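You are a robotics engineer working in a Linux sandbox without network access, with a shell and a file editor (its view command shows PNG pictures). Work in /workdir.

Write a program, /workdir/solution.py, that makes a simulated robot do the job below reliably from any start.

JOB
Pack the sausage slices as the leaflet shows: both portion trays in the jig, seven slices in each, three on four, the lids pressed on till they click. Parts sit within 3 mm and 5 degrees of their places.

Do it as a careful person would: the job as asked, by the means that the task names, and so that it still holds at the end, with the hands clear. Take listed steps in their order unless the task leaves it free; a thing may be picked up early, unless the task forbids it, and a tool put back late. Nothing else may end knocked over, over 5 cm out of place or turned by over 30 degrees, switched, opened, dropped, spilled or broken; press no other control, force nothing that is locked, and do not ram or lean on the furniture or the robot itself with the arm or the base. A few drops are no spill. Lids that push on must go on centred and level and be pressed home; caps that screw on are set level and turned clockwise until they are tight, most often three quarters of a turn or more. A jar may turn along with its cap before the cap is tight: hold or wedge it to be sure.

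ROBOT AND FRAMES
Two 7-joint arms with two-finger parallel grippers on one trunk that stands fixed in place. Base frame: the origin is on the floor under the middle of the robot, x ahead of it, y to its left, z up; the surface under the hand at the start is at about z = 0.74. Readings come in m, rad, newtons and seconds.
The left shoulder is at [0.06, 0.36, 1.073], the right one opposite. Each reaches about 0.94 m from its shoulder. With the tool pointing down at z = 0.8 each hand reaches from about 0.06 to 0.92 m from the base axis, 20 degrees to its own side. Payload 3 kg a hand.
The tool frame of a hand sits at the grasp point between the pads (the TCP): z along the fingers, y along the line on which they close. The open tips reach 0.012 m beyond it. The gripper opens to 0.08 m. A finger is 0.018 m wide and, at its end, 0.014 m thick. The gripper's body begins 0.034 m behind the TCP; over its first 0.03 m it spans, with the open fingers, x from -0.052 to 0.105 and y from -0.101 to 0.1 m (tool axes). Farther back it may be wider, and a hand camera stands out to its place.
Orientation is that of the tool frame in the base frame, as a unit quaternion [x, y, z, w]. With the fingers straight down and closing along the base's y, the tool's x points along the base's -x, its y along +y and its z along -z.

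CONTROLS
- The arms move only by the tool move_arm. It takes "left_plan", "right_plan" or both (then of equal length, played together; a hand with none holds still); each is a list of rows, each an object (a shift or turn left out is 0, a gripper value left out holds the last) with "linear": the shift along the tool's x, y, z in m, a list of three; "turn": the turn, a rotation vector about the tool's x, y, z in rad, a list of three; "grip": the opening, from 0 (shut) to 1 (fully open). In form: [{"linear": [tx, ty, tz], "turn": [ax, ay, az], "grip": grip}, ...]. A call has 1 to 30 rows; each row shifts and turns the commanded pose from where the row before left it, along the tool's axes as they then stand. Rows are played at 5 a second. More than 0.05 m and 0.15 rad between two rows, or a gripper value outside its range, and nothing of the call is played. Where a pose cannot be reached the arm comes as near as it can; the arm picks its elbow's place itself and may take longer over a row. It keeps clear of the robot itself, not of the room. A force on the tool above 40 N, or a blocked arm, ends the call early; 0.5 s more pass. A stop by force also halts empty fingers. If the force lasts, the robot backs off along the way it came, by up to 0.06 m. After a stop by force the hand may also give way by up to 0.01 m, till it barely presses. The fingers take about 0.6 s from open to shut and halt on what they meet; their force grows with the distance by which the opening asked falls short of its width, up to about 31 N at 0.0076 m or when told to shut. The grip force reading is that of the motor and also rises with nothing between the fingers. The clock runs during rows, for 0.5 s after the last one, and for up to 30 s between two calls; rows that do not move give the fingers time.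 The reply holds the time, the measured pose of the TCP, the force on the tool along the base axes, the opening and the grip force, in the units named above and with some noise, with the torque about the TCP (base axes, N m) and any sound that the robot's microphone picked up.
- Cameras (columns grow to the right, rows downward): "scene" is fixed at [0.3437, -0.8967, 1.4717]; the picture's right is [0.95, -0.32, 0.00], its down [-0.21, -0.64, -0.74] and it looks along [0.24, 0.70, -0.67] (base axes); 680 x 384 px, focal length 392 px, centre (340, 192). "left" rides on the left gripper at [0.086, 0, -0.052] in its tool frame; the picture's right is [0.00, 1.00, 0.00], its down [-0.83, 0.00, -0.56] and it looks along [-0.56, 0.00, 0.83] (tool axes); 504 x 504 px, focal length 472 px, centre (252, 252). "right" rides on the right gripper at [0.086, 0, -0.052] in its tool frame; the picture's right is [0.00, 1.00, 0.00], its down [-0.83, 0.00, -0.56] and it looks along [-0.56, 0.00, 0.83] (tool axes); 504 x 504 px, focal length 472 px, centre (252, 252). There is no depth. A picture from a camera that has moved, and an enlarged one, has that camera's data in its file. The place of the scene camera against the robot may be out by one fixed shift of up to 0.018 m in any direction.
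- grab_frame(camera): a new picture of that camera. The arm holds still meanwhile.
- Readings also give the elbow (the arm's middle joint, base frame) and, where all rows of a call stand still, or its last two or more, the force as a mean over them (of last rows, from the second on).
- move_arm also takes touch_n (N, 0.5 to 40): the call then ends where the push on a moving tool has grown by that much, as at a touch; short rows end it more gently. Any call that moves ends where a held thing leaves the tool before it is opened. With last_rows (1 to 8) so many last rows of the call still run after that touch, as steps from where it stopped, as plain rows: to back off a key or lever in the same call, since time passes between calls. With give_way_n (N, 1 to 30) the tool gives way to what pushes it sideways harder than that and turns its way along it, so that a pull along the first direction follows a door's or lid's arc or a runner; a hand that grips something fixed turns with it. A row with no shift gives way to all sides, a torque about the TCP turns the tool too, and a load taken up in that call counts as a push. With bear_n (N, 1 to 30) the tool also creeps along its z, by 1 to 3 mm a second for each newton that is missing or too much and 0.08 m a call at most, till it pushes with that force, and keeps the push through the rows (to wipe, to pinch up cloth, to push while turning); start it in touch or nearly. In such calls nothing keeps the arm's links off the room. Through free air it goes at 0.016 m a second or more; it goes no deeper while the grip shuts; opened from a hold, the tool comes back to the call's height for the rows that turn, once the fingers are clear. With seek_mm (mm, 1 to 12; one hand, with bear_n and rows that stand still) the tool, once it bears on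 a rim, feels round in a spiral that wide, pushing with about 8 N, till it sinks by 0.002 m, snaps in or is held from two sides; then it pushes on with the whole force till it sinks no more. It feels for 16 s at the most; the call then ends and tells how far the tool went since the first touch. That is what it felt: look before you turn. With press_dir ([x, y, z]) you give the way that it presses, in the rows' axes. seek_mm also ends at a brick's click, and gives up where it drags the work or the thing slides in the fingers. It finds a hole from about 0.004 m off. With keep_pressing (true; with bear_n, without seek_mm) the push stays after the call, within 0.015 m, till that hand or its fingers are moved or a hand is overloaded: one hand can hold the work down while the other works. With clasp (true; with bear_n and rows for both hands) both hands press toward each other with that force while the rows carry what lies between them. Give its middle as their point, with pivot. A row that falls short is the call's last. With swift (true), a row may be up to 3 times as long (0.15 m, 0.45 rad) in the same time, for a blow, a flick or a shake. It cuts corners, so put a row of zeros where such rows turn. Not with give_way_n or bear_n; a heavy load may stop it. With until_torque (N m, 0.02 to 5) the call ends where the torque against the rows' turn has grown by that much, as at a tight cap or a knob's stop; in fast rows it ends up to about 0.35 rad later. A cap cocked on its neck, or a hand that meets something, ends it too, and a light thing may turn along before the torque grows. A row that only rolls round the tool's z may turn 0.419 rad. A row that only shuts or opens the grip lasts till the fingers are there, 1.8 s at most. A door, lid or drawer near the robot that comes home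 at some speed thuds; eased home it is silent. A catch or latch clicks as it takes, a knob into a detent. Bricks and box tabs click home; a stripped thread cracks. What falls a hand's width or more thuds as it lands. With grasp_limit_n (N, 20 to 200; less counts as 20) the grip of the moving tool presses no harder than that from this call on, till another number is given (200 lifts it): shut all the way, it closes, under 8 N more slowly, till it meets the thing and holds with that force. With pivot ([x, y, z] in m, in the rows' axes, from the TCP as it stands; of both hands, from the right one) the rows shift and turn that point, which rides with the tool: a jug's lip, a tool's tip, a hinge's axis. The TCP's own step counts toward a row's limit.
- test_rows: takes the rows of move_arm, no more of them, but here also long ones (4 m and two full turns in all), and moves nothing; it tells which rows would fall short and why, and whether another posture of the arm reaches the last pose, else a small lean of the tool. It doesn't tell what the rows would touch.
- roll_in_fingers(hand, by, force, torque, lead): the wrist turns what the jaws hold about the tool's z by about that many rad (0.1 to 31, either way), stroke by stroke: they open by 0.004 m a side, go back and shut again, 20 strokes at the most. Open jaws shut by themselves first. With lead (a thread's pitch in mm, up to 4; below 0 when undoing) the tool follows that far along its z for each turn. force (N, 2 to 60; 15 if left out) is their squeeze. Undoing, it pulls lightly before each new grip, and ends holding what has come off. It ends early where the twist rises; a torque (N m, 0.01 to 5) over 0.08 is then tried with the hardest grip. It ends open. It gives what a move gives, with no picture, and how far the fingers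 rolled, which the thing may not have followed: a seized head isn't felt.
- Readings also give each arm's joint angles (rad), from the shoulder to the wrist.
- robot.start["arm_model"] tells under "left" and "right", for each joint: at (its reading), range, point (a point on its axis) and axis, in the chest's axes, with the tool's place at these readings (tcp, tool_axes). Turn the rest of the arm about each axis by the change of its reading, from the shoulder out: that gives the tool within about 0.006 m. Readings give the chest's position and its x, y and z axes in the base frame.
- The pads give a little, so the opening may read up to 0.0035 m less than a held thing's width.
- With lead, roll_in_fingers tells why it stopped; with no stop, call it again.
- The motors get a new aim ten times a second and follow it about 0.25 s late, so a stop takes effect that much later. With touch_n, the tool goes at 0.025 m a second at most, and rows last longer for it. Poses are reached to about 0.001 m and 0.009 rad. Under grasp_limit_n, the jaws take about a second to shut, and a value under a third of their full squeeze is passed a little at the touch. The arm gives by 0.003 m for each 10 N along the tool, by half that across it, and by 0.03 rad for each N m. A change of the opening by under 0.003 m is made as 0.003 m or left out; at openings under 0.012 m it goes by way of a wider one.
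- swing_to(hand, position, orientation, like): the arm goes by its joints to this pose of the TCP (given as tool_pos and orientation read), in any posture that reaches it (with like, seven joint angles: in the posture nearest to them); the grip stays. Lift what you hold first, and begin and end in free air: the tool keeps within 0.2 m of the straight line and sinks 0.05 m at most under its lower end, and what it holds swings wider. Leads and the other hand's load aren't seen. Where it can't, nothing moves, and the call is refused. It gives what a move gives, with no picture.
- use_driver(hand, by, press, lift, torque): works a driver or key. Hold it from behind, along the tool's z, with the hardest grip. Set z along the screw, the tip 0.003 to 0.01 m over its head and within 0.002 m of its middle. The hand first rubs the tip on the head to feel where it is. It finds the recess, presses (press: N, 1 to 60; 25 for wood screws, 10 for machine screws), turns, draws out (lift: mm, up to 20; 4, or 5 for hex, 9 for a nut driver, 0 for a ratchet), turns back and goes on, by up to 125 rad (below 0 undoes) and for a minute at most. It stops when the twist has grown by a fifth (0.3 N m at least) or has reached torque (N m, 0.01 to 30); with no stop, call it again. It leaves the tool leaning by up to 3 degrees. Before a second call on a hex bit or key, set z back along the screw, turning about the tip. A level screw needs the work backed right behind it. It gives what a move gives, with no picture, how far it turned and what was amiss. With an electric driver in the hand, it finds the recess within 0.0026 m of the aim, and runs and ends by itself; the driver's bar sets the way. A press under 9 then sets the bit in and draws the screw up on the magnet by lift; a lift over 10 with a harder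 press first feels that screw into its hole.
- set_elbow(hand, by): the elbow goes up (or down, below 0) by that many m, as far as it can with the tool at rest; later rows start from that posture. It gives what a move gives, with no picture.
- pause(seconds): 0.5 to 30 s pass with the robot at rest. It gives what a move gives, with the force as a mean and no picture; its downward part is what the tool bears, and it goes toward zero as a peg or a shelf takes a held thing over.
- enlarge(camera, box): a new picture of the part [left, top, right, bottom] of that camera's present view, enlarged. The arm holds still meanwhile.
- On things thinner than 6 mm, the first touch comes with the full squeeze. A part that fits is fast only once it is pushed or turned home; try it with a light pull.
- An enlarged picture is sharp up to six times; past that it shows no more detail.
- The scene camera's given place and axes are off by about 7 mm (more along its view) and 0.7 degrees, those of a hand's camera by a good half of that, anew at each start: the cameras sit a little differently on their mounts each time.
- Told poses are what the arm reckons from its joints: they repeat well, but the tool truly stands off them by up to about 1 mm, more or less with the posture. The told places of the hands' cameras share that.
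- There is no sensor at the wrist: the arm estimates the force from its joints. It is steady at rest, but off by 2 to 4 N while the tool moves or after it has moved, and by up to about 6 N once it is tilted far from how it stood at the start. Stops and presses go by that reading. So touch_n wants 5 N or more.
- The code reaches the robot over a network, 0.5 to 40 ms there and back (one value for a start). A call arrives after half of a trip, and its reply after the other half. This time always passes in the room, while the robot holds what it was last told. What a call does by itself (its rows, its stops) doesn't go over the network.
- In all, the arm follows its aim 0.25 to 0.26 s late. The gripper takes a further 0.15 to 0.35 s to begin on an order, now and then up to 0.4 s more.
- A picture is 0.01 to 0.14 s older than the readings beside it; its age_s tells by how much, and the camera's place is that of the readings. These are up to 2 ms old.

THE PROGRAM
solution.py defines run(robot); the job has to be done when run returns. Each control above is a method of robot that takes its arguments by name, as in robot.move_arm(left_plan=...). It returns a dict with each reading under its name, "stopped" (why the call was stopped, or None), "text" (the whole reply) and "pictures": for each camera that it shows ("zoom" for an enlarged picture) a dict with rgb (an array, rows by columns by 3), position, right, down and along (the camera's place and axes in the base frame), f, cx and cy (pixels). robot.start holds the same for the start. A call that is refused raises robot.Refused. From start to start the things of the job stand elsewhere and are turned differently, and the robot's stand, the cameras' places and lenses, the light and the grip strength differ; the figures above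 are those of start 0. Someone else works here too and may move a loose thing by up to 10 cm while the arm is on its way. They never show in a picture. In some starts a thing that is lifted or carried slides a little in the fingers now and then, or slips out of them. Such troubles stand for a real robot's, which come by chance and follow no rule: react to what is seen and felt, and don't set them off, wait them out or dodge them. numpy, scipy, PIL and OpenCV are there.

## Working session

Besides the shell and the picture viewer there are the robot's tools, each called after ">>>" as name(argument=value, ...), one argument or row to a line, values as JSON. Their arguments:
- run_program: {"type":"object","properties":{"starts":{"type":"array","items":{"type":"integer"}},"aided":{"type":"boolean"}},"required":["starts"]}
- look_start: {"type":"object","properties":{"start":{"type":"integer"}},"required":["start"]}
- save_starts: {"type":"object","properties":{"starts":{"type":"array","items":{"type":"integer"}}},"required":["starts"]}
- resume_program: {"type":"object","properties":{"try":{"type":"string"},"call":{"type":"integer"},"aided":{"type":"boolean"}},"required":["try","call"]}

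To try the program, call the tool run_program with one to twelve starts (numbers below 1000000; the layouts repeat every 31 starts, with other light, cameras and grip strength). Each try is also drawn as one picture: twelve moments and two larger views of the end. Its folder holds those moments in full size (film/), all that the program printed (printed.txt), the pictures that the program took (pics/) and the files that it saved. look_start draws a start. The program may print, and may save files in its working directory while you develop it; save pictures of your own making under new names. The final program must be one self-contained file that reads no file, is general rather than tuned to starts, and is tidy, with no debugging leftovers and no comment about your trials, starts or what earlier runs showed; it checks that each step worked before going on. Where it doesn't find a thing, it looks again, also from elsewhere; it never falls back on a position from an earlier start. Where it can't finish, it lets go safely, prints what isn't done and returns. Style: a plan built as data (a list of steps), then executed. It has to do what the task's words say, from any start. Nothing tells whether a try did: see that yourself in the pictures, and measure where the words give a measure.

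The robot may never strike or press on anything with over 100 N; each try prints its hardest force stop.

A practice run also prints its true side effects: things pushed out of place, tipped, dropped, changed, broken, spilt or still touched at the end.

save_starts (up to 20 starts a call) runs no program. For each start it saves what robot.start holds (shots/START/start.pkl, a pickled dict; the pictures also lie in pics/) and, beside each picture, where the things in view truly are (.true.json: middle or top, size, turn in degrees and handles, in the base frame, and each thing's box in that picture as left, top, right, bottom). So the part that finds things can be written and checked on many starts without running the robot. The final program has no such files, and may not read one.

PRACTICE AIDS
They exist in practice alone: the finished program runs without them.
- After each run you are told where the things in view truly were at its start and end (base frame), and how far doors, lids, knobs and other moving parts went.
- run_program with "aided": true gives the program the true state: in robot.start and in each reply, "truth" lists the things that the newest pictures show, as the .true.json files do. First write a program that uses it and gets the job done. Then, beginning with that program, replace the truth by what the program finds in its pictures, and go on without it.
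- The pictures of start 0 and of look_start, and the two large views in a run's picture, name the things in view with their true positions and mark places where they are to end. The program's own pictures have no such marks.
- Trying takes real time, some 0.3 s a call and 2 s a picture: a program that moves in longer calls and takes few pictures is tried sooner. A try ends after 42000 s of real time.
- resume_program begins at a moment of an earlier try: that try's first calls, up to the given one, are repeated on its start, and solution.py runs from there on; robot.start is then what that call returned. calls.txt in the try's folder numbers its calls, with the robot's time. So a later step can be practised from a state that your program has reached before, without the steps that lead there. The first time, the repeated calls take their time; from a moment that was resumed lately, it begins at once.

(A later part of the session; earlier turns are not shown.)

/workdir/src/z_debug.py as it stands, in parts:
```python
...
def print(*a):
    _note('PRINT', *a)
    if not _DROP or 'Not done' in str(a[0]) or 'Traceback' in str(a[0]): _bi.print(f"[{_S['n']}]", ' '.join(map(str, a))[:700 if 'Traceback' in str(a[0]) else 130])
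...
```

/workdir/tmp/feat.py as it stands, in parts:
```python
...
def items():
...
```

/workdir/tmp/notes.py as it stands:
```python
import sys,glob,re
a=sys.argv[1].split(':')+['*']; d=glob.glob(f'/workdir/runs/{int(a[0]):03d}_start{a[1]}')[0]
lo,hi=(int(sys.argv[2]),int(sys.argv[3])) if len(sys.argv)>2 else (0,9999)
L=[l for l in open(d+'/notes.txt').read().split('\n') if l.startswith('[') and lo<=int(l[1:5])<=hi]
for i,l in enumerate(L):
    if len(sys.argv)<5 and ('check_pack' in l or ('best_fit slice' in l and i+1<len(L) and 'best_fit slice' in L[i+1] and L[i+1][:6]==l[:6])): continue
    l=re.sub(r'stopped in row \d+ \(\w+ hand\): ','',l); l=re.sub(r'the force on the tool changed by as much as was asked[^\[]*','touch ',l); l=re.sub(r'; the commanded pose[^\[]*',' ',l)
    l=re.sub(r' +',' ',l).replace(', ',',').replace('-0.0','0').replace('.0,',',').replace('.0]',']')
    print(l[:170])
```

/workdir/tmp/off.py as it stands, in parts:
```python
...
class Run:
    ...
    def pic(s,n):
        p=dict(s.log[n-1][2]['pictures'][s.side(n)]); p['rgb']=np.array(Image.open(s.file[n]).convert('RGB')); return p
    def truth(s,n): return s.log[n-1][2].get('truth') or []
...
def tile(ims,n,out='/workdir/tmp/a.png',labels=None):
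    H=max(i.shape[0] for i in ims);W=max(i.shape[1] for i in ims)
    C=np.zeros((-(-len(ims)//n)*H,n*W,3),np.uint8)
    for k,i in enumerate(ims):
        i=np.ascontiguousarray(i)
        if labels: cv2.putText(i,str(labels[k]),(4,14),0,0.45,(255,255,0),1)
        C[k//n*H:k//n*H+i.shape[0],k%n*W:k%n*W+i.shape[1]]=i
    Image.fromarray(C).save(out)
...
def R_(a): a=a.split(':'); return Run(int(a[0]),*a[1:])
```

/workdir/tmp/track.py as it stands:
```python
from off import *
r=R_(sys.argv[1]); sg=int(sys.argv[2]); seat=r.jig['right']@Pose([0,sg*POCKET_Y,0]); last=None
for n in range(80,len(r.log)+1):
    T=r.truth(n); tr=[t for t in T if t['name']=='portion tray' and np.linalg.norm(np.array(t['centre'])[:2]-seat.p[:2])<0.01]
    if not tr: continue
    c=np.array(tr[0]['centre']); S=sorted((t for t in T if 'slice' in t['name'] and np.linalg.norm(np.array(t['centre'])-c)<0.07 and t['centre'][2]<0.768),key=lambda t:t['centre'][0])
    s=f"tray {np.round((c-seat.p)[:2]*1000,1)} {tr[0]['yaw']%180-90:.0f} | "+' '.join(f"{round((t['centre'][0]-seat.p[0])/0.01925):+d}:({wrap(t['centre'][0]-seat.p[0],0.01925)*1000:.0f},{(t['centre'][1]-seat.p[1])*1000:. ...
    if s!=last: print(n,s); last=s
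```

>>> run_program(
  starts=[6,9,10,11],
  aided=true,
)

```text
start 6: the program ran to its end; ended at 1939 s after 1128 calls; force stops 1, the hardest at 40 N; side effects: none; picture: runs/025_start6/film.png
truly, at the start (base frame, m): portion tray middle [0.438, 0.068, 0.756], turned -72.0 degrees; frozen sausage slice middle [0.784, 0.302, 0.749], turned -4.0 degrees; frozen sausage slice middle [0.776, 0.241, 0.749], turned 174.0 degrees; frozen sausage slice middle [0.782, 0.18, 0.749], turned 1.0 degrees; frozen sausage slice middle [0.779, 0.119, 0.749], turned 180.0 degrees; frozen sausage slice middle [0.775, 0.058, 0.749], turned 2.0 degrees; frozen sausage slice middle [0.778, -0.003, 0.749], turned 174.0 degrees; frozen sausage slice middle [0.775, -0.064, 0.749], turned -6.0 degrees; portion tray middle [0.569, -0.353, 0.756], turned -88.0 degrees; frozen sausage slice middle [0.767, -0.206, 0.749], turned 3.0 degrees; frozen sausage slice middle [0.763, -0.267, 0.749], turned -177.0 degrees; frozen sausage slice middle [0.763, -0.328, 0.749], turned -1.0 degrees; frozen sausage slice middle [0.77, -0.389, 0.749], turned 179.0 degrees; frozen sausage slice middle [0.765, -0.45, 0.749], turned -4.0 degrees; frozen sausage slice middle [0.768, -0.511, 0.749], turned 180.0 degrees; frozen sausage slice middle [0.761, -0.572, 0.749], turned 2.0 degrees
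truly, at the end (base frame, m): portion tray middle [0.581, -0.053, 0.76], turned -90.0 degrees; frozen sausage slice middle [0.62, -0.054, 0.764], turned -91.0 degrees; frozen sausage slice middle [0.638, -0.052, 0.753], turned -90.0 degrees; frozen sausage slice middle [0.562, -0.052, 0.753], turned -90.0 degrees; frozen sausage slice middle [0.601, -0.053, 0.753], turned -90.0 degrees; frozen sausage slice middle [0.541, -0.053, 0.764], turned -89.0 degrees; frozen sausage slice middle [0.581, -0.052, 0.764], turned -89.0 degrees; frozen sausage slice middle [0.58, -0.206, 0.764], turned -90.0 degrees; portion tray middle [0.58, -0.205, 0.76], turned -90.0 degrees; frozen sausage slice middle [0.542, -0.206, 0.764], turned -90.0 degrees; frozen sausage slice middle [0.523, -0.206, 0.753], turned -89.0 degrees; frozen sausage slice middle [0.562, -0.206, 0.753], turned -89.0 degrees; frozen sausage slice middle [0.638, -0.206, 0.753], turned -89.0 degrees; frozen sausage slice middle [0.599, -0.205, 0.753], turned -89.0 degrees; frozen sausage slice middle [0.524, -0.052, 0.753], turned -90.0 degrees; frozen sausage slice middle [0.619, -0.206, 0.764], turned -89.0 degrees

start 9: the program ran to its end; ended at 1629 s after 903 calls; force stops 0; side effects: none; picture: runs/025_start9/film.png
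truly, at the start (base frame, m): portion tray middle [0.629, 0.117, 0.756], turned 45.0 degrees; frozen sausage slice middle [0.82, 0.295, 0.749], turned -2.0 degrees; frozen sausage slice middle [0.814, 0.234, 0.749], turned 176.0 degrees; frozen sausage slice middle [0.821, 0.173, 0.749], turned 3.0 degrees; frozen sausage slice middle [0.82, 0.112, 0.749], turned -179.0 degrees; frozen sausage slice middle [0.817, 0.051, 0.749], turned 3.0 degrees; frozen sausage slice middle [0.821, -0.01, 0.749], turned 176.0 degrees; frozen sausage slice middle [0.82, -0.071, 0.749], turned -4.0 degrees; portion tray middle [0.546, -0.365, 0.756], turned -92.0 degrees; frozen sausage slice middle [0.825, -0.198, 0.749], turned -1.0 degrees; frozen sausage slice middle [0.817, -0.259, 0.749], turned 179.0 degrees; frozen sausage slice middle [0.813, -0.32, 0.749], turned -5.0 degrees; frozen sausage slice middle [0.815, -0.381, 0.749], turned 175.0 degrees; frozen sausage slice middle [0.806, -0.441, 0.749], turned -8.0 degrees; frozen sausage slice middle [0.805, -0.502, 0.749], turned 176.0 degrees; frozen sausage slice middle [0.794, -0.563, 0.749], turned -2.0 degrees
truly, at the end (base frame, m): portion tray middle [0.63, -0.053, 0.76], turned 90.0 degrees; frozen sausage slice middle [0.649, -0.053, 0.753], turned -90.0 degrees; frozen sausage slice middle [0.688, -0.053, 0.753], turned -90.0 degrees; frozen sausage slice middle [0.612, -0.054, 0.753], turned -91.0 degrees; frozen sausage slice middle [0.632, -0.203, 0.764], turned -90.0 degrees; frozen sausage slice middle [0.592, -0.053, 0.764], turned -90.0 degrees; frozen sausage slice middle [0.669, -0.054, 0.764], turned -90.0 degrees; frozen sausage slice middle [0.632, -0.052, 0.764], turned -91.0 degrees; portion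 tray middle [0.631, -0.205, 0.76], turned -90.0 degrees; frozen sausage slice middle [0.67, -0.203, 0.764], turned -90.0 degrees; frozen sausage slice middle [0.573, -0.052, 0.753], turned -90.0 degrees; frozen sausage slice middle [0.688, -0.203, 0.753], turned -91.0 degrees; frozen sausage slice middle [0.613, -0.204, 0.753], turned -90.0 degrees; frozen sausage slice middle [0.575, -0.204, 0.753], turned -88.0 degrees; frozen sausage slice middle [0.651, -0.204, 0.753], turned -89.0 degrees; frozen sausage slice middle [0.594, -0.204, 0.764], turned -90.0 degrees

start 10: the program ran to its end; ended at 2067 s after 1160 calls; force stops 0; side effects: none; picture: runs/025_start10/film.png
truly, at the start (base frame, m): portion tray middle [0.582, 0.108, 0.756], turned -100.0 degrees; frozen sausage slice middle [0.761, 0.293, 0.749], turned 0.0 degrees; frozen sausage slice middle [0.757, 0.232, 0.749], turned 178.0 degrees; frozen sausage slice middle [0.767, 0.171, 0.749], turned 5.0 degrees; frozen sausage slice middle [0.767, 0.11, 0.749], turned -177.0 degrees; frozen sausage slice middle [0.767, 0.049, 0.749], turned 5.0 degrees; frozen sausage slice middle [0.773, -0.012, 0.749], turned 178.0 degrees; frozen sausage slice middle [0.774, -0.073, 0.749], turned -2.0 degrees; portion tray middle [0.586, -0.367, 0.756], turned -97.0 degrees; frozen sausage slice middle [0.768, -0.198, 0.749], turned 3.0 degrees; frozen sausage slice middle [0.765, -0.259, 0.749], turned -177.0 degrees; frozen sausage slice middle [0.765, -0.32, 0.749], turned -1.0 degrees; frozen sausage slice middle [0.772, -0.381, 0.749], turned 179.0 degrees; frozen sausage slice middle [0.768, -0.442, 0.749], turned -4.0 degrees; frozen sausage slice middle [0.771, -0.503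, 0.749], turned -180.0 degrees; frozen sausage slice middle [0.765, -0.564, 0.749], turned 2.0 degrees
truly, at the end (base frame, m): portion tray middle [0.581, -0.052, 0.76], turned -90.0 degrees; frozen sausage slice middle [0.619, -0.052, 0.764], turned -89.0 degrees; frozen sausage slice middle [0.638, -0.052, 0.753], turned -89.0 degrees; frozen sausage slice middle [0.562, -0.052, 0.753], turned -89.0 degrees; frozen sausage slice middle [0.599, -0.052, 0.753], turned -89.0 degrees; frozen sausage slice middle [0.542, -0.053, 0.764], turned -90.0 degrees; frozen sausage slice middle [0.58, -0.052, 0.764], turned -91.0 degrees; frozen sausage slice middle [0.579, -0.204, 0.764], turned -90.0 degrees; portion tray middle [0.58, -0.205, 0.76], turned -90.0 degrees; frozen sausage slice middle [0.542, -0.204, 0.764], turned -90.0 degrees; frozen sausage slice middle [0.637, -0.202, 0.753], turned -90.0 degrees; frozen sausage slice middle [0.522, -0.204, 0.753], turned -89.0 degrees; frozen sausage slice middle [0.599, -0.202, 0.753], turned -90.0 degrees; frozen sausage slice middle [0.561, -0.203, 0.753], turned -89.0 degrees; frozen sausage slice middle [0.524, -0.053, 0.753], turned -89.0 degrees; frozen sausage slice middle [0.618, -0.204, 0.764], turned -89.0 degrees

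start 11: the program ran to its end; ended at 2253 s after 1367 calls; force stops 0; side effects: none; picture: runs/025_start11/film.png
truly, at the start (base frame, m): portion tray middle [0.518, 0.162, 0.756], turned -89.0 degrees; frozen sausage slice middle [0.825, 0.355, 0.749], turned -1.0 degrees; frozen sausage slice middle [0.82, 0.294, 0.749], turned 177.0 degrees; frozen sausage slice middle [0.829, 0.233, 0.749], turned 4.0 degrees; frozen sausage slice middle [0.828, 0.172, 0.749], turned -177.0 degrees; frozen sausage slice middle [0.827, 0.111, 0.749], turned 4.0 degrees; frozen sausage slice middle [0.832, 0.05, 0.749], turned 177.0 degrees; frozen sausage slice middle [0.832, -0.011, 0.749], turned -3.0 degrees; portion tray middle [0.615, -0.33, 0.756], turned -98.0 degrees; frozen sausage slice middle [0.832, -0.144, 0.749], turned 3.0 degrees; frozen sausage slice middle [0.828, -0.205, 0.749], turned -177.0 degrees; frozen sausage slice middle [0.828, -0.266, 0.749], turned -1.0 degrees; frozen sausage slice middle [0.834, -0.327, 0.749], turned 178.0 degrees; frozen sausage slice middle [0.829, -0.388, 0.749], turned -5.0 degrees; frozen sausage slice middle [0.831, -0.449, 0.749], turned 179.0 degrees; frozen sausage slice middle [0.824, -0.51, 0.749], turned 1.0 degrees
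truly, at the end (base frame, m): portion tray middle [0.631, -0.003, 0.76], turned -90.0 degrees; frozen sausage slice middle [0.649, -0.002, 0.753], turned -90.0 degrees; frozen sausage slice middle [0.688, -0.002, 0.753], turned -89.0 degrees; frozen sausage slice middle [0.612, -0.001, 0.753], turned -90.0 degrees; frozen sausage slice middle [0.669, -0.153, 0.764], turned -89.0 degrees; frozen sausage slice middle [0.63, -0.154, 0.764], turned -90.0 degrees; frozen sausage slice middle [0.67, -0.002, 0.764], turned -90.0 degrees; frozen sausage slice middle [0.63, -0.001, 0.764], turned -92.0 degrees; portion tray middle [0.631, -0.154, 0.76], turned -90.0 degrees; frozen sausage slice middle [0.593, -0.002, 0.764], turned -90.0 degrees; frozen sausage slice middle [0.573, 0.0, 0.753], turned -89.0 degrees; frozen sausage slice middle [0.687, -0.152, 0.753], turned -89.0 degrees; frozen sausage slice middle [0.611, -0.152, 0.753], turned -90.0 degrees; frozen sausage slice middle [0.573, -0.152, 0.753], turned -90.0 degrees; frozen sausage slice middle [0.649, -0.153, 0.753], turned -89.0 degrees; frozen sausage slice middle [0.592, -0.153, 0.764], turned -90.0 degrees
```

```bash
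cd /workdir/tmp; python3 fin.py 25:6 25:9 25:10 25:11 | cut -c1-150; for s in 6 9 10 11; do echo == $s $(grep -c DRAG ../runs/025_start$s/notes.txt) drags $(grep -c SHIFT ../runs/025_start$s/notes.txt) shifts; python3 notes.py 25:$s 0 9999 | grep -E "PRINT|stray|real|hardest|force on" | grep -v "TEST DROP" | cut -c1-130; done
```

```text
25:6 jig est [ 580.  -129.5  743.9] 0.20 true None
   tray [-0.2  0.5] rel x [ 0.8  0.5  1.3  0.  -0.2  0.5  0.3] y [-1. -1. -1. -1.  0. -1. -1.] max rel 1.6 abs 1.1
   tray [1.3 0.5] rel x [ 0.8 -1.5  0.3  0.   0.8  0.5 -0.7] y [ 1.  0.  1.  1.  0. -1.  1.] max rel 1.5 abs 2.6
25:9 jig est [ 630.9 -129.1  743.7] 0.18 true None
   tray [-0.1  0.1] rel x [ 1.7  1.5  1.2  1.   0.8  0.5 -0.8] y [1. 1. 1. 2. 1. 2. 2.] max rel 2.2 abs 2.3
   tray [-0.7  0.1] rel x [ 0.7  0.5  1.2  2.  -0.2  0.5  0.2] y [ 1.  0. -1.  1.  0. -1.  0.] max rel 2.2 abs 1.8
25:10 jig est [ 579.9 -129.   744.2] 0.36 true None
   tray [-0.4 -0. ] rel x [-0.2  0.5  0.3 -1.  -0.2 -0.5 -0.7] y [1. 1. 2. 1. 3. 1. 3.] max rel 3.1 abs 3.2
   tray [1.5 1. ] rel x [ 0.8 -0.5  0.3 -1.  -1.2 -0.5 -0.7] y [-1. -1.  0.  0.  0.  0.  0.] max rel 1.3 abs 2.3
25:11 jig est [631.5 -76.7 744.1] -0.04 true None
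   tray [-0.5 -1.3] rel x [-0.3 -0.5 -0.8 -1.  -1.2 -0.5 -1.7] y [2. 1. 2. 0. 1. 1. 2.] max rel 2.7 abs 2.3
   tray [-0.5 -2.3] rel x [-0.3  0.5  0.2 -1.  -1.2  0.5 -0.8] y [3. 1. 2. 2. 1. 1. 1.] max rel 3.0 abs 2.2
['portion tray', 'frozen sausage slice']
== 6 15 drags 29 shifts
[ 144] stray tray 6s [543,-26,753] [6,6,3] ERR [-1.5,-0.2,-1.5] 0.4 tilt 7/6
[ 165] stray tray 6s [436,65,738] [18,0,0] ERR [-1.9,-1.7,-2.1] 0.3 tilt 0/0
[ 213] stray slice 12s [556,-211,755] [-98,-1,-11] ERR [-1.2,0,0.3] 0.2 tilt 11/8
[ 227] stray slice 12s [547,-199,756] [-98,-3,-18] ERR [-1.4,-0.8,0.5] 0.0 tilt 18/12
[ 241] stray slice 12s [561,-208,753] [-92,0,0] ERR [-0.7,-1.1,-0.1] 0.5 tilt 0/0
[ 273] stray slice 12s [562,-210,763] [-100,0,0] ERR [-0.7,-0.2,-0.8] -0.4 tilt 0/0
[ 429] stray slice 10s [637,-209,753] [-94,0,0] ERR [-1.6,-0.9,-0.1] 0.4 tilt 0/0
[ 579] stray slice 11s [772,241,747] [174,0,0] ERR [-5,0.4,-2] 0.1 tilt 0/0
[ 849] stray slice 11s [571,31,765] [-74,-30,-7] ERR [-1.8,-0.8,-0.7] -1.4 tilt 31/29
[ 959] stray lid 5s [549,-332,762] [6,0,2] 
[ 967] stray lid 5s [548,-331,764] [6,0,9] 
[1014] right STOP the force on the tool passed its limit at 40 N (the readings are from after the stop) ['stops so far: 1,the hard
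[1016] PRINT set_lid right: the lid isn't between the fingers
[1025] stray lid 5s [550,-337,762] [6,0,2] 
[1128] real 2145 s drops 7
== 9 12 drags 2 shifts
[ 100] stray tray 5s [632,-205,743] [0,0,0] ERR [0.7,-0.7,-1.1] 0.2 tilt 0/0
[ 142] stray tray 6s [631,2,756] [-13,0,0] ERR [0.4,-0.2,-1.1] -0.3 tilt 0/0
[ 303] stray slice 12s [588,-57,756] [-90,0,21] ERR [0,-1.3,0.4] 0.4 tilt 21/14
[ 317] stray slice 12s [574,-52,752] [-90,0,0] ERR [0.1,-0.8,-1.4] -0.3 tilt 0/0
[ 446] stray slice 10s [594,-290,764] [-93,33,0] ERR [-0.2,-0.6,-0.7] -0.6 tilt 33/32
[ 603] stray slice 11s [810,235,748] [-4,0,0] ERR [-1.7,1.5,-0.6] -0.4 tilt 0/0
[ 656] stray slice 11s [812,217,747] [176,0,0] ERR [-2.8,1,-1.6] -0.4 tilt 0/0
[ 707] stray slice 9s [814,-244,747] [-5,0,0] ERR [0,0.2,-1.7] -0.2 tilt 0/0
[ 763] stray lid 5s [587,-310,777] [-9,0,19] 
[ 782] stray lid 4s [479,-552,760] [-28,0,0] 
[ 839] stray lid 5s [631,-60,794] [0,0,0] 
[ 863] stray lid 4s [564,346,760] [-71,0,0] 
[ 903] real 1812 s drops 9
== 10 21 drags 17 shifts
[ 98] stray tray 5s [575,-245,755] [-2,2,-12] ERR [0,-0.1,0.2] 0.2 tilt 12/10
[ 152] stray tray 6s [588,-36,752] [-8,0,9] ERR [0.6,0.3,-0.3] -0.2 tilt 9/8
[ 172] stray tray 6s [579,107,739] [-10,0,0] ERR [-2,0.2,-0.8] 0.4 tilt 0/0
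[ 230] stray slice 12s [594,-232,771] [-69,-19,-9] ERR [-0.8,-0.5,-1] -0.7 tilt 21/20
[ 374] stray slice 13s [594,-300,744] [-12,0,0] ERR [-0.3,-0.5,-0.6] 0.4 tilt 0/0
[ 382] stray slice 12s [592,-300,744] [-12,0,0] ERR [-1.6,0.3,-0.5] 0.1 tilt 0/0
[ 397] stray slice 11s [589,-316,744] [-12,0,0] ERR [0,-0.2,-0.5] 0.5 tilt 0/0
[ 477] stray slice 9s [554,-85,771] [-96,-26,0] ERR [-0.1,0,-1.1] 0.3 tilt 26/24
[ 631] stray slice 11s [608,-43,758] [-117,7,23] ERR [-1.7,-0.6,-1.4] 1.1 tilt 23/23
[ 645] stray slice 11s [606,-62,758] [-114,7,17] ERR [-1.7,-1.1,-0.3] 1.1 tilt 19/21
[ 659] stray slice 12s [603,-55,755] [-102,2,9] ERR [-2.4,0,0.3] 0.1 tilt 9/8
[ 768] stray slice 11s [629,-296,762] [-82,30,0] ERR [-0.7,0.4,-0.8] 0.0 tilt 30/29
[ 943] stray lid 4s [550,-324,779] [-25,2,17] 
[ 951] stray lid 5s [549,-323,779] [-25,2,18] 
[ 970] stray lid 5s [474,-567,761] [-76,0,0] 
[1094] stray lid 4s [572,-24,795] [0,0,0] 
[1113] stray lid 4s [472,317,760] [2,0,0] 
[1160] real 2264 s drops 9
== 11 28 drags 33 shifts
[ 100] stray tray 5s [615,-140,756] [-5,0,0] ERR [1.5,3,-1.4] 0.5 tilt 0/0
[ 379] stray slice 13s [671,-188,774] [81,19,0] ERR [-0.7,0.1,-1.5] -179.4 tilt 19/15
[ 663] stray slice 11s [667,36,774] [-86,20,3] ERR [1,2.9,-0.6] 0.3 tilt 20/18
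[ 901] stray slice 11s [615,149,745] [126,0,0] ERR [0.4,1.6,-0.4] -0.2 tilt 0/0
[1187] PRINT set_lid right: a lid is no longer where it was seen
[1196] stray lid 4s [639,-498,760] [-89,0,0] 
[1218] stray lid 4s [637,-498,760] [-88,0,0] 
[1289] stray lid 4s [631,99,778] [0,0,-18] 
[1297] stray lid 4s [631,98,779] [0,0,-23] 
[1317] stray lid 4s [605,390,761] [-35,0,0] 
[1367] real 2516 s drops 6
```

```bash
cd /workdir/tmp && python3 notes.py 25:6 945 1060 | cut -c1-170
```

```text
[ 946] pinch 0.0374 15.4
[ 948] right STOP TEST DROP left the tool [566.7,-260.7,811.3] [0.2,-1.9,-0.1] 0.0513
[ 948] PRINT set_lid right: the right arm was stopped: TEST DROP left the tool
[ 950] rescue lid
[ 959] stray lid 5s [549,-332,762] [6,0,2] 
[ 967] stray lid 5s [548,-331,764] [6,0,9] 
[ 969] measure tray moved [-1.4,0.3,0] -0.1 seen 1.00 sup 0.85 ERR [-1.2,-1.2,-0.1] 0.1 tilt 0/0
[ 969] best_fit slice moved [-0.2,0.5,0] 1.0 seen 1.00 sup 0.86 ERR [-1.4,-0.7,-1.1] 0.1 tilt 0/0
[ 969] SHIFT tray [1.4,-0.3,0]
[ 970] grasp right [579,-261,781] [0,0,0] open 0.028 hold [0,55,-37]
[ 973] pinch 0.002 20.1
[ 978] measure tray moved [1.6,0.8,0] 0.4 seen 1.00 sup 0.85 ERR [-0.1,0.2,-0.1] 0.6 tilt 0/0
[ 978] best_fit slice moved [-0.1,0.3,0] 0.8 seen 1.00 sup 0.90 ERR [-0.2,-0.4,-1.1] 0.5 tilt 0/0
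[ 978] SHIFT tray [-1.6,-0.8,0]
[ 979] grasp right [582,-260,781] [1,0,0] open 0.028 hold [0,55,-37]
[ 983] pinch 0.0024 21.0
[ 988] measure tray moved [0.1,0.4,0] 0.1 seen 1.00 sup 0.99 ERR [0.4,-0.1,-0.1] 0.3 tilt 0/0
[ 988] best_fit slice moved [0,1.1,0] 0.9 seen 1.00 sup 0.91 ERR [0.4,0,-1.1] 0.2 tilt 0/0
[ 988] DRAG [541,-207,763] [1.3,1.2,0] -0.3
[ 991] right STOP touch [541,-205.9,780.4] [0.4,-0.9,1.3] 0.0145
[ 995] measure tray moved [-0.1,0.5,0] 0.1 seen 1.00 sup 0.98 ERR [0.2,0,-0.1] 0.3 tilt 0/0
[ 995] best_fit slice moved [0,1.2,0] 0.8 seen 1.00 sup 0.90 ERR [0.1,0.2,-1.1] 0.1 tilt 0/0
[ 995] DRAG [580,-204,763] [0,-1.2,0] -0.8
[ 999] right STOP touch [580.1,-203.8,780.4] [0.4,-0.5,0.7] 0.0154
[1003] measure tray moved [0.1,0.5,0] 0.1 seen 1.00 sup 0.97 ERR [0.4,0,-0.1] 0.3 tilt 0/0
[1003] best_fit slice moved [-0.3,-0.5,0] 0.0 seen 1.00 sup 0.91 ERR [0,-0.5,-1.1] 0.3 tilt 0/0
[1003] set_lid right
[1005] measure lid moved [1.4,-0.2,-0.1] 0.1 seen 1.00 sup 0.94 
[1008] measure lid moved [-0.9,-1.4,-0.2] -0.1 seen 1.00 sup 0.88 
[1008] grasp right [549,-332,766] [6,0,9] open 0.062 hold [0,0,-2]
[1009] right STOP touch [549.1,-331.4,767.9] [-0.3,0.1,1.3] 0.062
[1014] right STOP the force on the tool passed its limit at 40 N (the readings are from after the stop) ['stops so far: 1,the hardest at 40 N'] [549.3,-332.9,766.4] [1,-0
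[1016] PRINT set_lid right: the lid isn't between the fingers
[1016] rescue lid
[1025] stray lid 5s [550,-337,762] [6,0,2] 
[1027] measure tray moved [-1.2,0.1,0] 0.2 seen 1.00 sup 0.91 ERR [-1,-1.4,-0.1] 0.4 tilt 0/0
[1027] best_fit slice moved [-0.6,-0.8,0] 0.1 seen 1.00 sup 0.88 ERR [-1.6,-1.2,-1.1] -0.5 tilt 0/0
[1027] SHIFT tray [1.2,-0.1,0]
[1028] grasp right [579,-261,781] [0,0,0] open 0.028 hold [0,55,-37]
[1033] pinch 0.002 20.2
[1038] measure tray moved [1.1,0.4,0] 0.6 seen 1.00 sup 0.85 ERR [0.3,-0.1,-0.1] -0.2 tilt 0/0
[1038] best_fit slice moved [-0.3,-0.6,0] 0 seen 1.00 sup 0.89 ERR [0,-0.8,-1.1] -0.2 tilt 0/0
[1038] set_lid right
[1040] measure lid moved [0.3,0,0] 0 seen 1.00 sup 1.00 
[1043] measure lid moved [-0.1,-0.3,0] -0.1 seen 1.00 sup 0.74 
[1043] grasp right [550,-338,764] [6,0,2] open 0.062 hold [0,0,-2]
[1047] pinch 0.0376 14.2
[1049] in hand
[1050] best_fit lid moved [0.6,-0.8,0] 0.3 seen 0.36 sup 0.66 
[1057] measure lid moved [-0.6,0.9,-0.1] -0.3 seen 1.00 sup 0.95 
[1057] press_lid right
[1059] right STOP touch [581.4,-204.6,805] [-0.2,-0.6,-0.4] 0.015
```

```bash
cd /workdir/tmp && python3 notes.py 25:11 0 330 | grep -vE "grasp|pinch|STOP|in hand" | cut -c1-130 | head -90
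```

```text
[ 0] calibrate right
[ 5] measure jig moved [0.7,0.1,0.2] 0.0 seen 1.00 sup 1.00 
[ 28] fit jig moved [-1,-5.7,0] 0.1 seen 0.49 sup 0.87 
[ 28] mount [-2.8,2.8,-3.3,5.7,-1.7,-1.3] jig [631.5,-76.72,744.1] 00065
[ 28] calibrate left
[ 44] elbow left [273,253,1296] 
[ 49] fit jig moved [-1.2,-1.8,0] -0.1 seen 0.45 sup 0.99 
[ 49] mount [2.3,-0.2,-1.7,-2,2.8,0] jig [630.3,-78.48,744.5] 00153
[ 49] survey 
[ 78] measure sheet moved [0.4,-0.1,0] -0.5 seen 0.17 sup 0.89 
[ 78] measure sheet moved [-0.9,0.6,0] -1.0 seen 0.19 sup 0.91 
[ 78] found {'jig': 1,'tray': 2,'slice': 14,'lid': 2,'sheet': 2}
[ 78] load_tray right
[ 80] measure tray moved [1.2,0.6,0] 0.6 seen 1.00 sup 0.96 ERR [1.9,2,0.1] -0.7 tilt 0/0
[ 83] measure tray moved [-1.9,-1.4,0] 0.1 seen 0.28 sup 1.00 ERR [0,0.6,0.1] -0.6 tilt 0/0
[ 89] PRINT load_tray right: the right arm was stopped: TEST DROP left the tool
[ 91] rescue tray
[ 100] stray tray 5s [615,-140,756] [-5,0,0] ERR [1.5,3,-1.4] 0.5 tilt 0/0
[ 100] load_tray right
[ 102] measure tray moved [-3.7,-0.4,0] -0.1 seen 1.00 sup 0.93 ERR [-2.2,2.7,-1.4] 0.4 tilt 0/0
[ 104] measure tray moved [3.2,-1.5,0] -0.1 seen 0.28 sup 1.00 ERR [1,1.1,-1.4] 0.3 tilt 0/0
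[ 122] measure tray moved [2.1,0.3,0] -0.3 seen 1.00 sup 0.94 ERR [1.5,1.6,0.1] -0.3 tilt 0/0
[ 122] SHIFT tray [-2.1,-0.3,0]
[ 132] measure tray moved [0.3,1.1,0] 0 seen 1.00 sup 0.98 ERR [1.8,2.4,0.1] -0.1 tilt 0/0
[ 132] load_tray left
[ 135] measure tray moved [0,-0.3,0] -0.1 seen 1.00 sup 1.00 ERR [0.5,2,0.1] 0.2 tilt 0/0
[ 138] measure tray moved [1.5,-0.8,0] 0 seen 0.28 sup 0.98 ERR [2,1.2,0.1] 0.2 tilt 0/0
[ 155] measure tray moved [0.1,-0.3,0] 0.3 seen 1.00 sup 0.97 ERR [0.6,2,0.1] 0.2 tilt 0/0
[ 155] lay_slice right 0 -1.5
[ 158] measure slice moved [0.6,-1.4,0] -0.2 seen 1.00 sup 1.00 ERR [0.2,0.6,0.1] 0.1 tilt 0/0
[ 160] measure slice moved [0,-0.2,0] 0.0 seen 1.00 sup 1.00 ERR [0.2,0.4,0.1] 0.1 tilt 0/0
[ 166] best_fit slice moved [0.2,2.1,0] -0.3 seen 0.38 sup 0.77 ERR [1.3,2.1,0.1] -0.2 tilt 0/1
[ 177] measure tray moved [-0.9,1.9,0] 0.0 seen 0.99 sup 0.72 ERR [0.5,3.1,0.1] 0.0 tilt 0/0
[ 177] best_fit slice moved [-0.1,0.6,0] 1.0 seen 1.00 sup 0.87 ERR [-0.3,2.8,0.1] 0 tilt 0/0
[ 177] SHIFT tray [0.9,-1.9,0]
[ 187] measure tray moved [2.1,0.4,0] 0.0 seen 1.00 sup 0.94 ERR [2.5,1.7,0.1] 0 tilt 0/0
[ 187] best_fit slice moved [-0.4,5.2,0] 0.5 seen 1.00 sup 0.99 ERR [2.4,1.9,0.1] 0.5 tilt 0/0
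[ 187] SHIFT tray [-2.1,-0.4,0]
[ 197] measure tray moved [0.9,0.3,0] -0.1 seen 1.00 sup 0.97 ERR [2.3,1.6,0.1] -0.1 tilt 0/0
[ 197] best_fit slice moved [0.2,5.8,0] -2.8 seen 1.00 sup 0.97 ERR [1.8,1.5,0.1] 0.1 tilt 0/0
[ 197] DRAG [575,-146,753] [-0.2,-5.8,0] 2.8
[ 205] measure tray moved [1,0.2,0] 0 seen 1.00 sup 0.95 ERR [2.5,1.5,0.1] -0.1 tilt 0/0
[ 205] best_fit slice moved [-0.5,1.2,0] -1.3 seen 1.00 sup 0.98 ERR [2.2,1.8,0.1] 0.6 tilt 0/0
[ 205] DRAG [574,-151,753] [0.5,-1.2,0] 1.3
[ 213] measure tray moved [0.9,0.2,0] 0.0 seen 1.00 sup 0.97 ERR [2.4,1.5,0.1] 0 tilt 0/0
[ 213] best_fit slice moved [0.4,0.7,0] -0.7 seen 1.00 sup 0.98 ERR [2,1.3,0.1] 0.2 tilt 0/0
[ 213] lay_slice right 0 1.5
[ 216] measure slice moved [0.3,-1.5,0] 0.5 seen 1.00 sup 0.99 ERR [0.4,0.7,0.1] -0.8 tilt 0/0
[ 218] measure slice moved [0,-0.1,0] 0.0 seen 1.00 sup 1.00 ERR [0.4,0.6,0.1] -0.8 tilt 0/0
[ 224] best_fit slice moved [0.4,2.3,0] -0.2 seen 0.37 sup 0.76 ERR [1.1,1.4,0] -0.2 tilt 0/0
[ 237] measure tray moved [0.1,1.3,0] 0.1 seen 0.99 sup 0.90 ERR [-0.5,2.6,0.1] 0.0 tilt 0/0
[ 237] best_fit slice moved [-0.7,-0.1,0] -2.6 seen 1.00 sup 0.84 ERR [-0.5,2.5,0.1] 0.4 tilt 0/0
[ 237] SHIFT tray [-0.1,-1.3,0]
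[ 248] measure tray moved [2.7,0.2,0] -0.2 seen 1.00 sup 0.94 ERR [2.2,1.5,0.1] -0.2 tilt 0/0
[ 248] best_fit slice moved [-1.6,4.4,0] -2.8 seen 1.00 sup 0.96 ERR [2.3,0.7,0.1] 0 tilt 0/0
[ 248] SHIFT tray [-2.7,-0.2,0]
[ 260] measure tray moved [1.2,0.5,0] 0 seen 1.00 sup 0.95 ERR [1.7,1.8,0.1] -0.1 tilt 0/0
[ 260] best_fit slice moved [-2,6,0] -3.0 seen 1.00 sup 0.93 ERR [1.4,1.7,0.1] -0.1 tilt 0/0
[ 260] SHIFT tray [-1.2,-0.5,0]
[ 270] measure tray moved [1,0.6,0] -0.1 seen 1.00 sup 0.98 ERR [2.5,1.9,0.1] -0.2 tilt 0/0
[ 270] best_fit slice moved [-2.2,5.3,0] -3.0 seen 1.00 sup 0.92 ERR [2.1,1.1,0.1] -0.2 tilt 0/0
[ 270] DRAG [574,-146,753] [0.9,-6.1,0] 1.5
[ 278] measure tray moved [0.9,0.2,0] -0.1 seen 1.00 sup 0.97 ERR [2.4,1.5,0.1] -0.1 tilt 0/0
[ 278] best_fit slice moved [-2.3,5.4,0] -3.2 seen 1.00 sup 0.91 ERR [1.9,1.8,0.1] -0.3 tilt 0/0
[ 278] DRAG [688,-147,753] [2.3,-5.4,0] 3.2
[ 286] measure tray moved [1.3,0.3,0] 0.0 seen 1.00 sup 0.95 ERR [2.7,1.6,0.1] 0 tilt 0/0
[ 286] best_fit slice moved [-0.1,-0.6,0] -0.2 seen 1.00 sup 0.90 ERR [2.4,0.9,0.1] -0.2 tilt 0/0
[ 286] lay_slice right 0 -0.5
[ 288] measure slice moved [1.4,-2,0] 0.1 seen 1.00 sup 1.00 ERR [1.1,-0.1,0.1] 0.1 tilt 0/0
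[ 290] measure slice moved [-0.2,0.2,0] 0.0 seen 1.00 sup 1.00 ERR [0.9,0.1,0.1] 0.1 tilt 0/0
[ 295] elbow right [378,-330,1142] 
[ 297] best_fit slice moved [0.6,1.3,0] 0.2 seen 0.38 sup 0.75 ERR [0.5,1.2,0.3] 0.1 tilt 1/1
[ 302] measure tray moved [-1.9,1.9,0] 0.1 seen 0.97 sup 0.83 ERR [-0.5,3.2,0.1] 0.1 tilt 0/0
[ 302] best_fit slice moved [1.7,0,0] 0.7 seen 1.00 sup 0.93 ERR [-1,3.1,0.1] 0.7 tilt 0/0
[ 302] SHIFT tray [1.9,-1.9,0]
[ 312] measure tray moved [1.6,0.6,0] -0.2 seen 1.00 sup 0.93 ERR [2,1.9,0.1] -0.2 tilt 0/0
[ 312] best_fit slice moved [1.6,6.3,0] 0.3 seen 1.00 sup 0.98 ERR [2.3,2.3,0.1] 0.0 tilt 0/0
[ 312] SHIFT tray [-1.6,-0.6,0]
[ 322] measure tray moved [1,0.6,0] -0.1 seen 1.00 sup 0.98 ERR [2.5,1.9,0.1] -0.1 tilt 0/0
[ 322] best_fit slice moved [1.4,6.3,0] 0.0 seen 1.00 sup 0.98 ERR [1.6,2.2,0.1] -0.1 tilt 0/0
[ 322] DRAG [574,-146,753] [0.2,-6.3,0] 0.7
[ 330] measure tray moved [1.3,0.5,0] 0 seen 1.00 sup 0.96 ERR [1.8,1.8,0.1] -0.1 tilt 0/0
[ 330] best_fit slice moved [1.3,6.3,0] 0.1 seen 1.00 sup 0.98 ERR [1.8,2.1,0.1] 0 tilt 0/0
[ 330] SHIFT tray [-1.3,-0.5,0]
```

```bash
cd /workdir/tmp && python3 - <<'E'
from off import *
r=R_('25:6')
for n in range(1007,1018):
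    nm,k,rep=r.log[n-1]
    if nm=='move_arm':
        print(n,len(k['right_plan']),{a:b for a,b in k.items() if a!='right_plan'},[round(w['grip']*80,1) for w in k['right_plan'] if 'grip' in w],rep['right_tool_pos'],rep['right_contact_force'],rep['right_gripper_width'],rep['right_finger_force'],(rep['stopped'] or '')[:50])
for n in (959,967,1008,1025): print(n,[t for t in r.truth(n) if 'lid' in t['name']])
ims=[r.pic(n)['rgb'] for n in sorted(r.file) if 960<n<1010 and n in (961,963,965,967,1005,1008)]
tile(ims,3)
E
```

```text
1007 3 {} [] [0.5491, -0.3322, 0.8005] [0.3, -0.9, -0.9] 0.062 0.1 
1009 9 {'touch_n': 7.0} [] [0.5491, -0.3314, 0.7679] [-0.3, 0.1, 1.3] 0.062 0.0 stopped in row 9 (right hand): the force on the to
1010 1 {'touch_n': 7.0} [] [0.5494, -0.3318, 0.7677] [-1.0, -0.7, 5.3] 0.0618 0.0 
1011 3 {} [] [0.5496, -0.3317, 0.767] [-0.8, -0.7, 6.6] 0.0618 0.0 
1012 3 {} [] [0.5497, -0.3319, 0.7669] [-0.9, -0.1, 9.4] 0.0618 0.0 
1013 3 {} [] [0.5499, -0.3318, 0.7665] [-2.0, -1.3, 11.5] 0.0618 0.1 
1014 1 {'grasp_limit_n': 20} [35.0] [0.5493, -0.3329, 0.7664] [1.0, -0.1, 0.7] 0.042 5.7 stopped in row 1 (right hand): the force on the to
1015 2 {} [] [0.5494, -0.3328, 0.7668] [0.8, -0.7, -0.4] 0.0458 1.2 
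1016 1 {'grasp_limit_n': 20} [62.0] [0.5496, -0.3328, 0.7675] [0.4, 0.6, 1.2] 0.0616 0.0 
1017 8 {} [] [0.5497, -0.3333, 0.8687] [-0.6, -0.1, -1.1] 0.0616 0.0 
959 []
967 []
1008 []
1025 []
```

View /workdir/tmp/a.png

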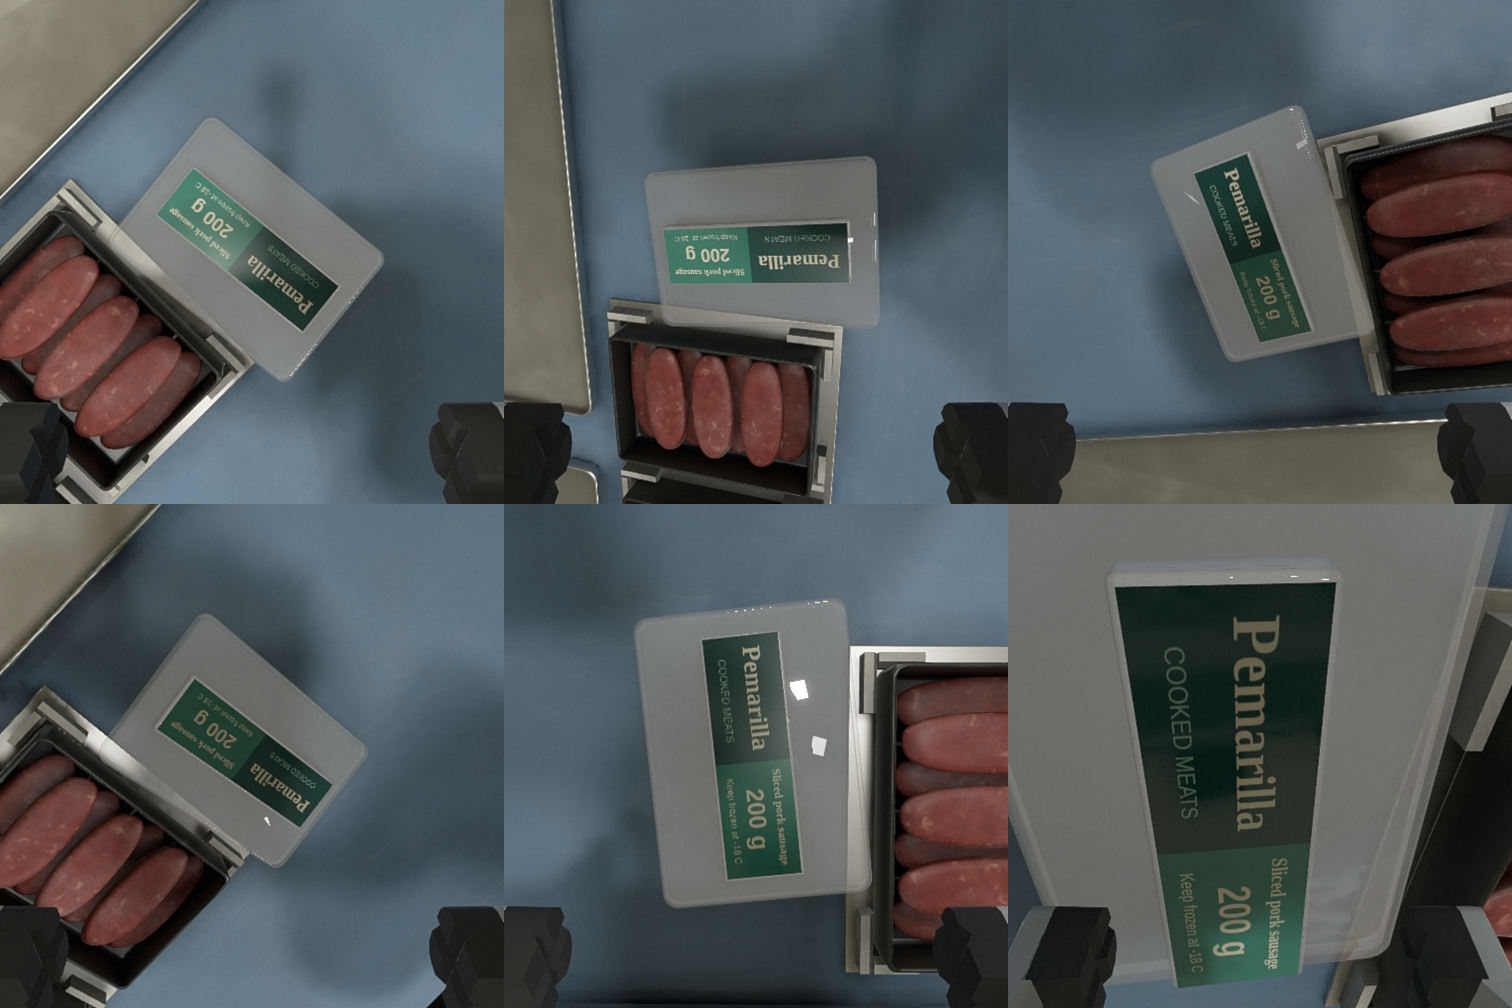

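```bash
cd /workdir/tmp && for a in "25:11 1" "25:11 -1" "25:10 -1" "25:9 -1"; do echo == $a; python3 track.py $a | tail -7; python3 notes.py ${a% *} 0 9999 | grep -E "set_lid|press_lid|SHIFT lid" | grep -v PRINT | tr '\n' ' '; echo; done; python3 track.py 25:11 -1 | awk '$1>165 && $1<200'
```

```text
== 25:11 1
1347 tray [-0.5 -3.3] 0 | -3:(0,-1) -2:(1,-3) -1:(1,-1) +0:(-1,-1) +1:(-1,-2) +2:(-0,-3) +3:(-0,-2)
1348 tray [ 0.5 -3.3] 0 | -3:(0,-1) -2:(1,-3) -1:(1,-1) +0:(-1,-1) +1:(-1,-2) +2:(-0,-3) +3:(-0,-2)
1350 tray [ 0.5 -3.3] 0 | -3:(0,-1) -2:(1,-3) -1:(1,-1) +0:(-1,-1) +1:(-1,-2) +2:(1,-3) +3:(-0,-2)
1351 tray [ 0.5 -3.3] 0 | -3:(1,-1) -2:(1,-3) -1:(1,-1) +0:(-1,-1) +1:(0,-2) +2:(1,-3) +3:(-0,-2)
1352 tray [-0.5 -3.3] 0 | -3:(0,-0) -2:(1,-3) -1:(1,-1) +0:(-1,-1) +1:(-1,-2) +2:(-0,-3) +3:(-0,-2)
1362 tray [-0.5 -2.3] 0 | -3:(-1,1) -2:(-0,-1) -1:(-0,-0) +0:(-2,-0) +1:(-2,-1) +2:(-0,-2) +3:(-1,-1)
1363 tray [-0.5 -2.3] 0 | -3:(-1,1) -2:(-0,-1) -1:(-0,-0) +0:(-2,-0) +1:(-2,-1) +2:(-0,-1) +3:(-1,-1)
[1180] set_lid right [1196] set_lid right [1218] set_lid right [1237] press_lid right [1254] SHIFT lid [-1.3,-0.6,0] [1264] set_lid left [1319] set_lid left [1337] press_lid left [1355] SHIFT lid [-0.9,1.1,0] 
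== 25:11 -1
1246 tray [-0.5 -1.3] 0 | -3:(-1,1) -2:(0,-0) -1:(-0,1) +0:(-0,-1) +1:(-1,-0) +2:(0,-0) +3:(-1,1)
1248 tray [ 0.5 -1.3] 0 | -3:(0,1) -2:(0,-0) -1:(-0,1) +0:(-0,-1) +1:(-1,-0) +2:(1,-0) +3:(-1,1)
1249 tray [ 0.5 -1.3] 0 | -3:(0,1) -2:(0,-0) -1:(-0,1) +0:(-0,-1) +1:(0,-0) +2:(1,-0) +3:(-1,1)
1250 tray [ 0.5 -1.3] 0 | -3:(0,1) -2:(1,-0) -1:(1,1) +0:(1,-1) +1:(0,-0) +2:(1,-0) +3:(-0,1)
1251 tray [-0.5 -1.3] 0 | -3:(-1,1) -2:(0,-0) -1:(-0,1) +0:(-0,-1) +1:(-1,-0) +2:(0,-0) +3:(-1,1)
1260 tray [-0.5 -1.3] 0 | -3:(-1,1) -2:(-1,-0) -1:(-1,1) +0:(-1,-1) +1:(-2,-0) +2:(0,-0) +3:(-2,1)
1261 tray [-0.5 -1.3] 0 | -3:(-1,1) -2:(-1,-0) -1:(-1,1) +0:(-1,-1) +1:(-2,-0) +2:(-1,-0) +3:(-2,1)
[1180] set_lid right [1196] set_lid right [1218] set_lid right [1237] press_lid right [1254] SHIFT lid [-1.3,-0.6,0] [1264] set_lid left [1319] set_lid left [1337] press_lid left [1355] SHIFT lid [-0.9,1.1,0] 
== 25:10 -1
1050 tray [ 1.6 -1. ] 0 | -3:(0,-0) -2:(2,-0) -1:(2,-0) +0:(1,-0) +1:(1,2) +2:(1,-0) +3:(1,2)
1051 tray [ 1.6 -1. ] 0 | -3:(0,-0) -2:(2,-0) -1:(2,-0) +0:(1,-0) +1:(1,2) +2:(0,-0) +3:(1,2)
1052 tray [ 1.6 -1. ] 0 | -3:(0,-0) -2:(2,-0) -1:(2,-0) +0:(1,-0) +1:(1,2) +2:(1,-0) +3:(1,2)
1055 tray [ 1.6 -0. ] 0 | -3:(0,-0) -2:(2,-0) -1:(2,-0) +0:(1,-0) +1:(1,2) +2:(1,-0) +3:(1,2)
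1056 tray [ 1.6 -0. ] 0 | -3:(0,-0) -2:(2,-0) -1:(2,-0) +0:(1,-0) +1:(1,2) +2:(0,-0) +3:(1,2)
1062 tray [ 1.6 -1. ] 0 | -3:(0,-0) -2:(2,-0) -1:(2,-0) +0:(1,-0) +1:(1,2) +2:(0,-0) +3:(-0,2)
1064 tray [-0.4 -0. ] 0 | -3:(-1,1) -2:(0,1) -1:(-0,2) +0:(-1,1) +1:(-1,3) +2:(-1,1) +3:(-1,3)
[ 921] set_lid right [1027] set_lid right [1045] press_lid right [1059] SHIFT lid [-1.5,1.2,0] [1068] set_lid left [1125] set_lid left [1142] press_lid left 
== 25:9 -1
804 tray [-0.1  0.1] 0 | -3:(2,0) -2:(1,1) -1:(1,1) +0:(1,2) +1:(1,0) +2:(0,1) +3:(-1,1)
806 tray [-0.1  0.1] 0 | -3:(2,0) -2:(1,1) -1:(2,1) +0:(1,2) +1:(1,0) +2:(0,1) +3:(-1,2)
807 tray [-0.1  0.1] 0 | -3:(2,0) -2:(1,1) -1:(2,1) +0:(1,2) +1:(1,0) +2:(0,1) +3:(0,2)
808 tray [0.9 0.1] 0 | -3:(2,1) -2:(1,1) -1:(2,1) +0:(1,2) +1:(2,1) +2:(1,1) +3:(0,2)
811 tray [0.9 0.1] 0 | -3:(2,1) -2:(1,1) -1:(2,1) +0:(1,2) +1:(2,1) +2:(1,2) +3:(0,2)
812 tray [0.9 0.1] 0 | -3:(2,1) -2:(1,1) -1:(2,2) +0:(1,2) +1:(2,1) +2:(1,2) +3:(0,2)
813 tray [-0.1  0.1] 0 | -3:(2,1) -2:(1,1) -1:(1,1) +0:(1,2) +1:(1,1) +2:(0,2) +3:(-1,2)
[ 742] set_lid right [ 784] set_lid right [ 802] press_lid right [ 816] set_lid left [ 865] set_lid left [ 884] press_lid left 
168 tray [-1.5 -1.3] 0 | -2:(-5,-0)
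169 tray [-1.5 -1.3] 0 | -2:(-9,-0)
170 tray [-1.5 -1.3] 0 | -2:(-9,-1)
173 tray [-1.5 -1.3] 0 | -3:(-1,-0)
181 tray [-1.5 -1.3] 0 | -3:(-1,3)
182 tray [-1.5 -0.3] 0 | -3:(-1,5)
183 tray [-0.5 -1.3] 0 | -3:(-1,4)
191 tray [-0.5 -1.3] 0 | -3:(0,5)
192 tray [-0.5 -0.3] 0 | -3:(0,5)
193 tray [-1.5 -0.3] 0 | -3:(-1,5)
194 tray [-1.5 -1.3] 0 | -3:(-1,5)
```

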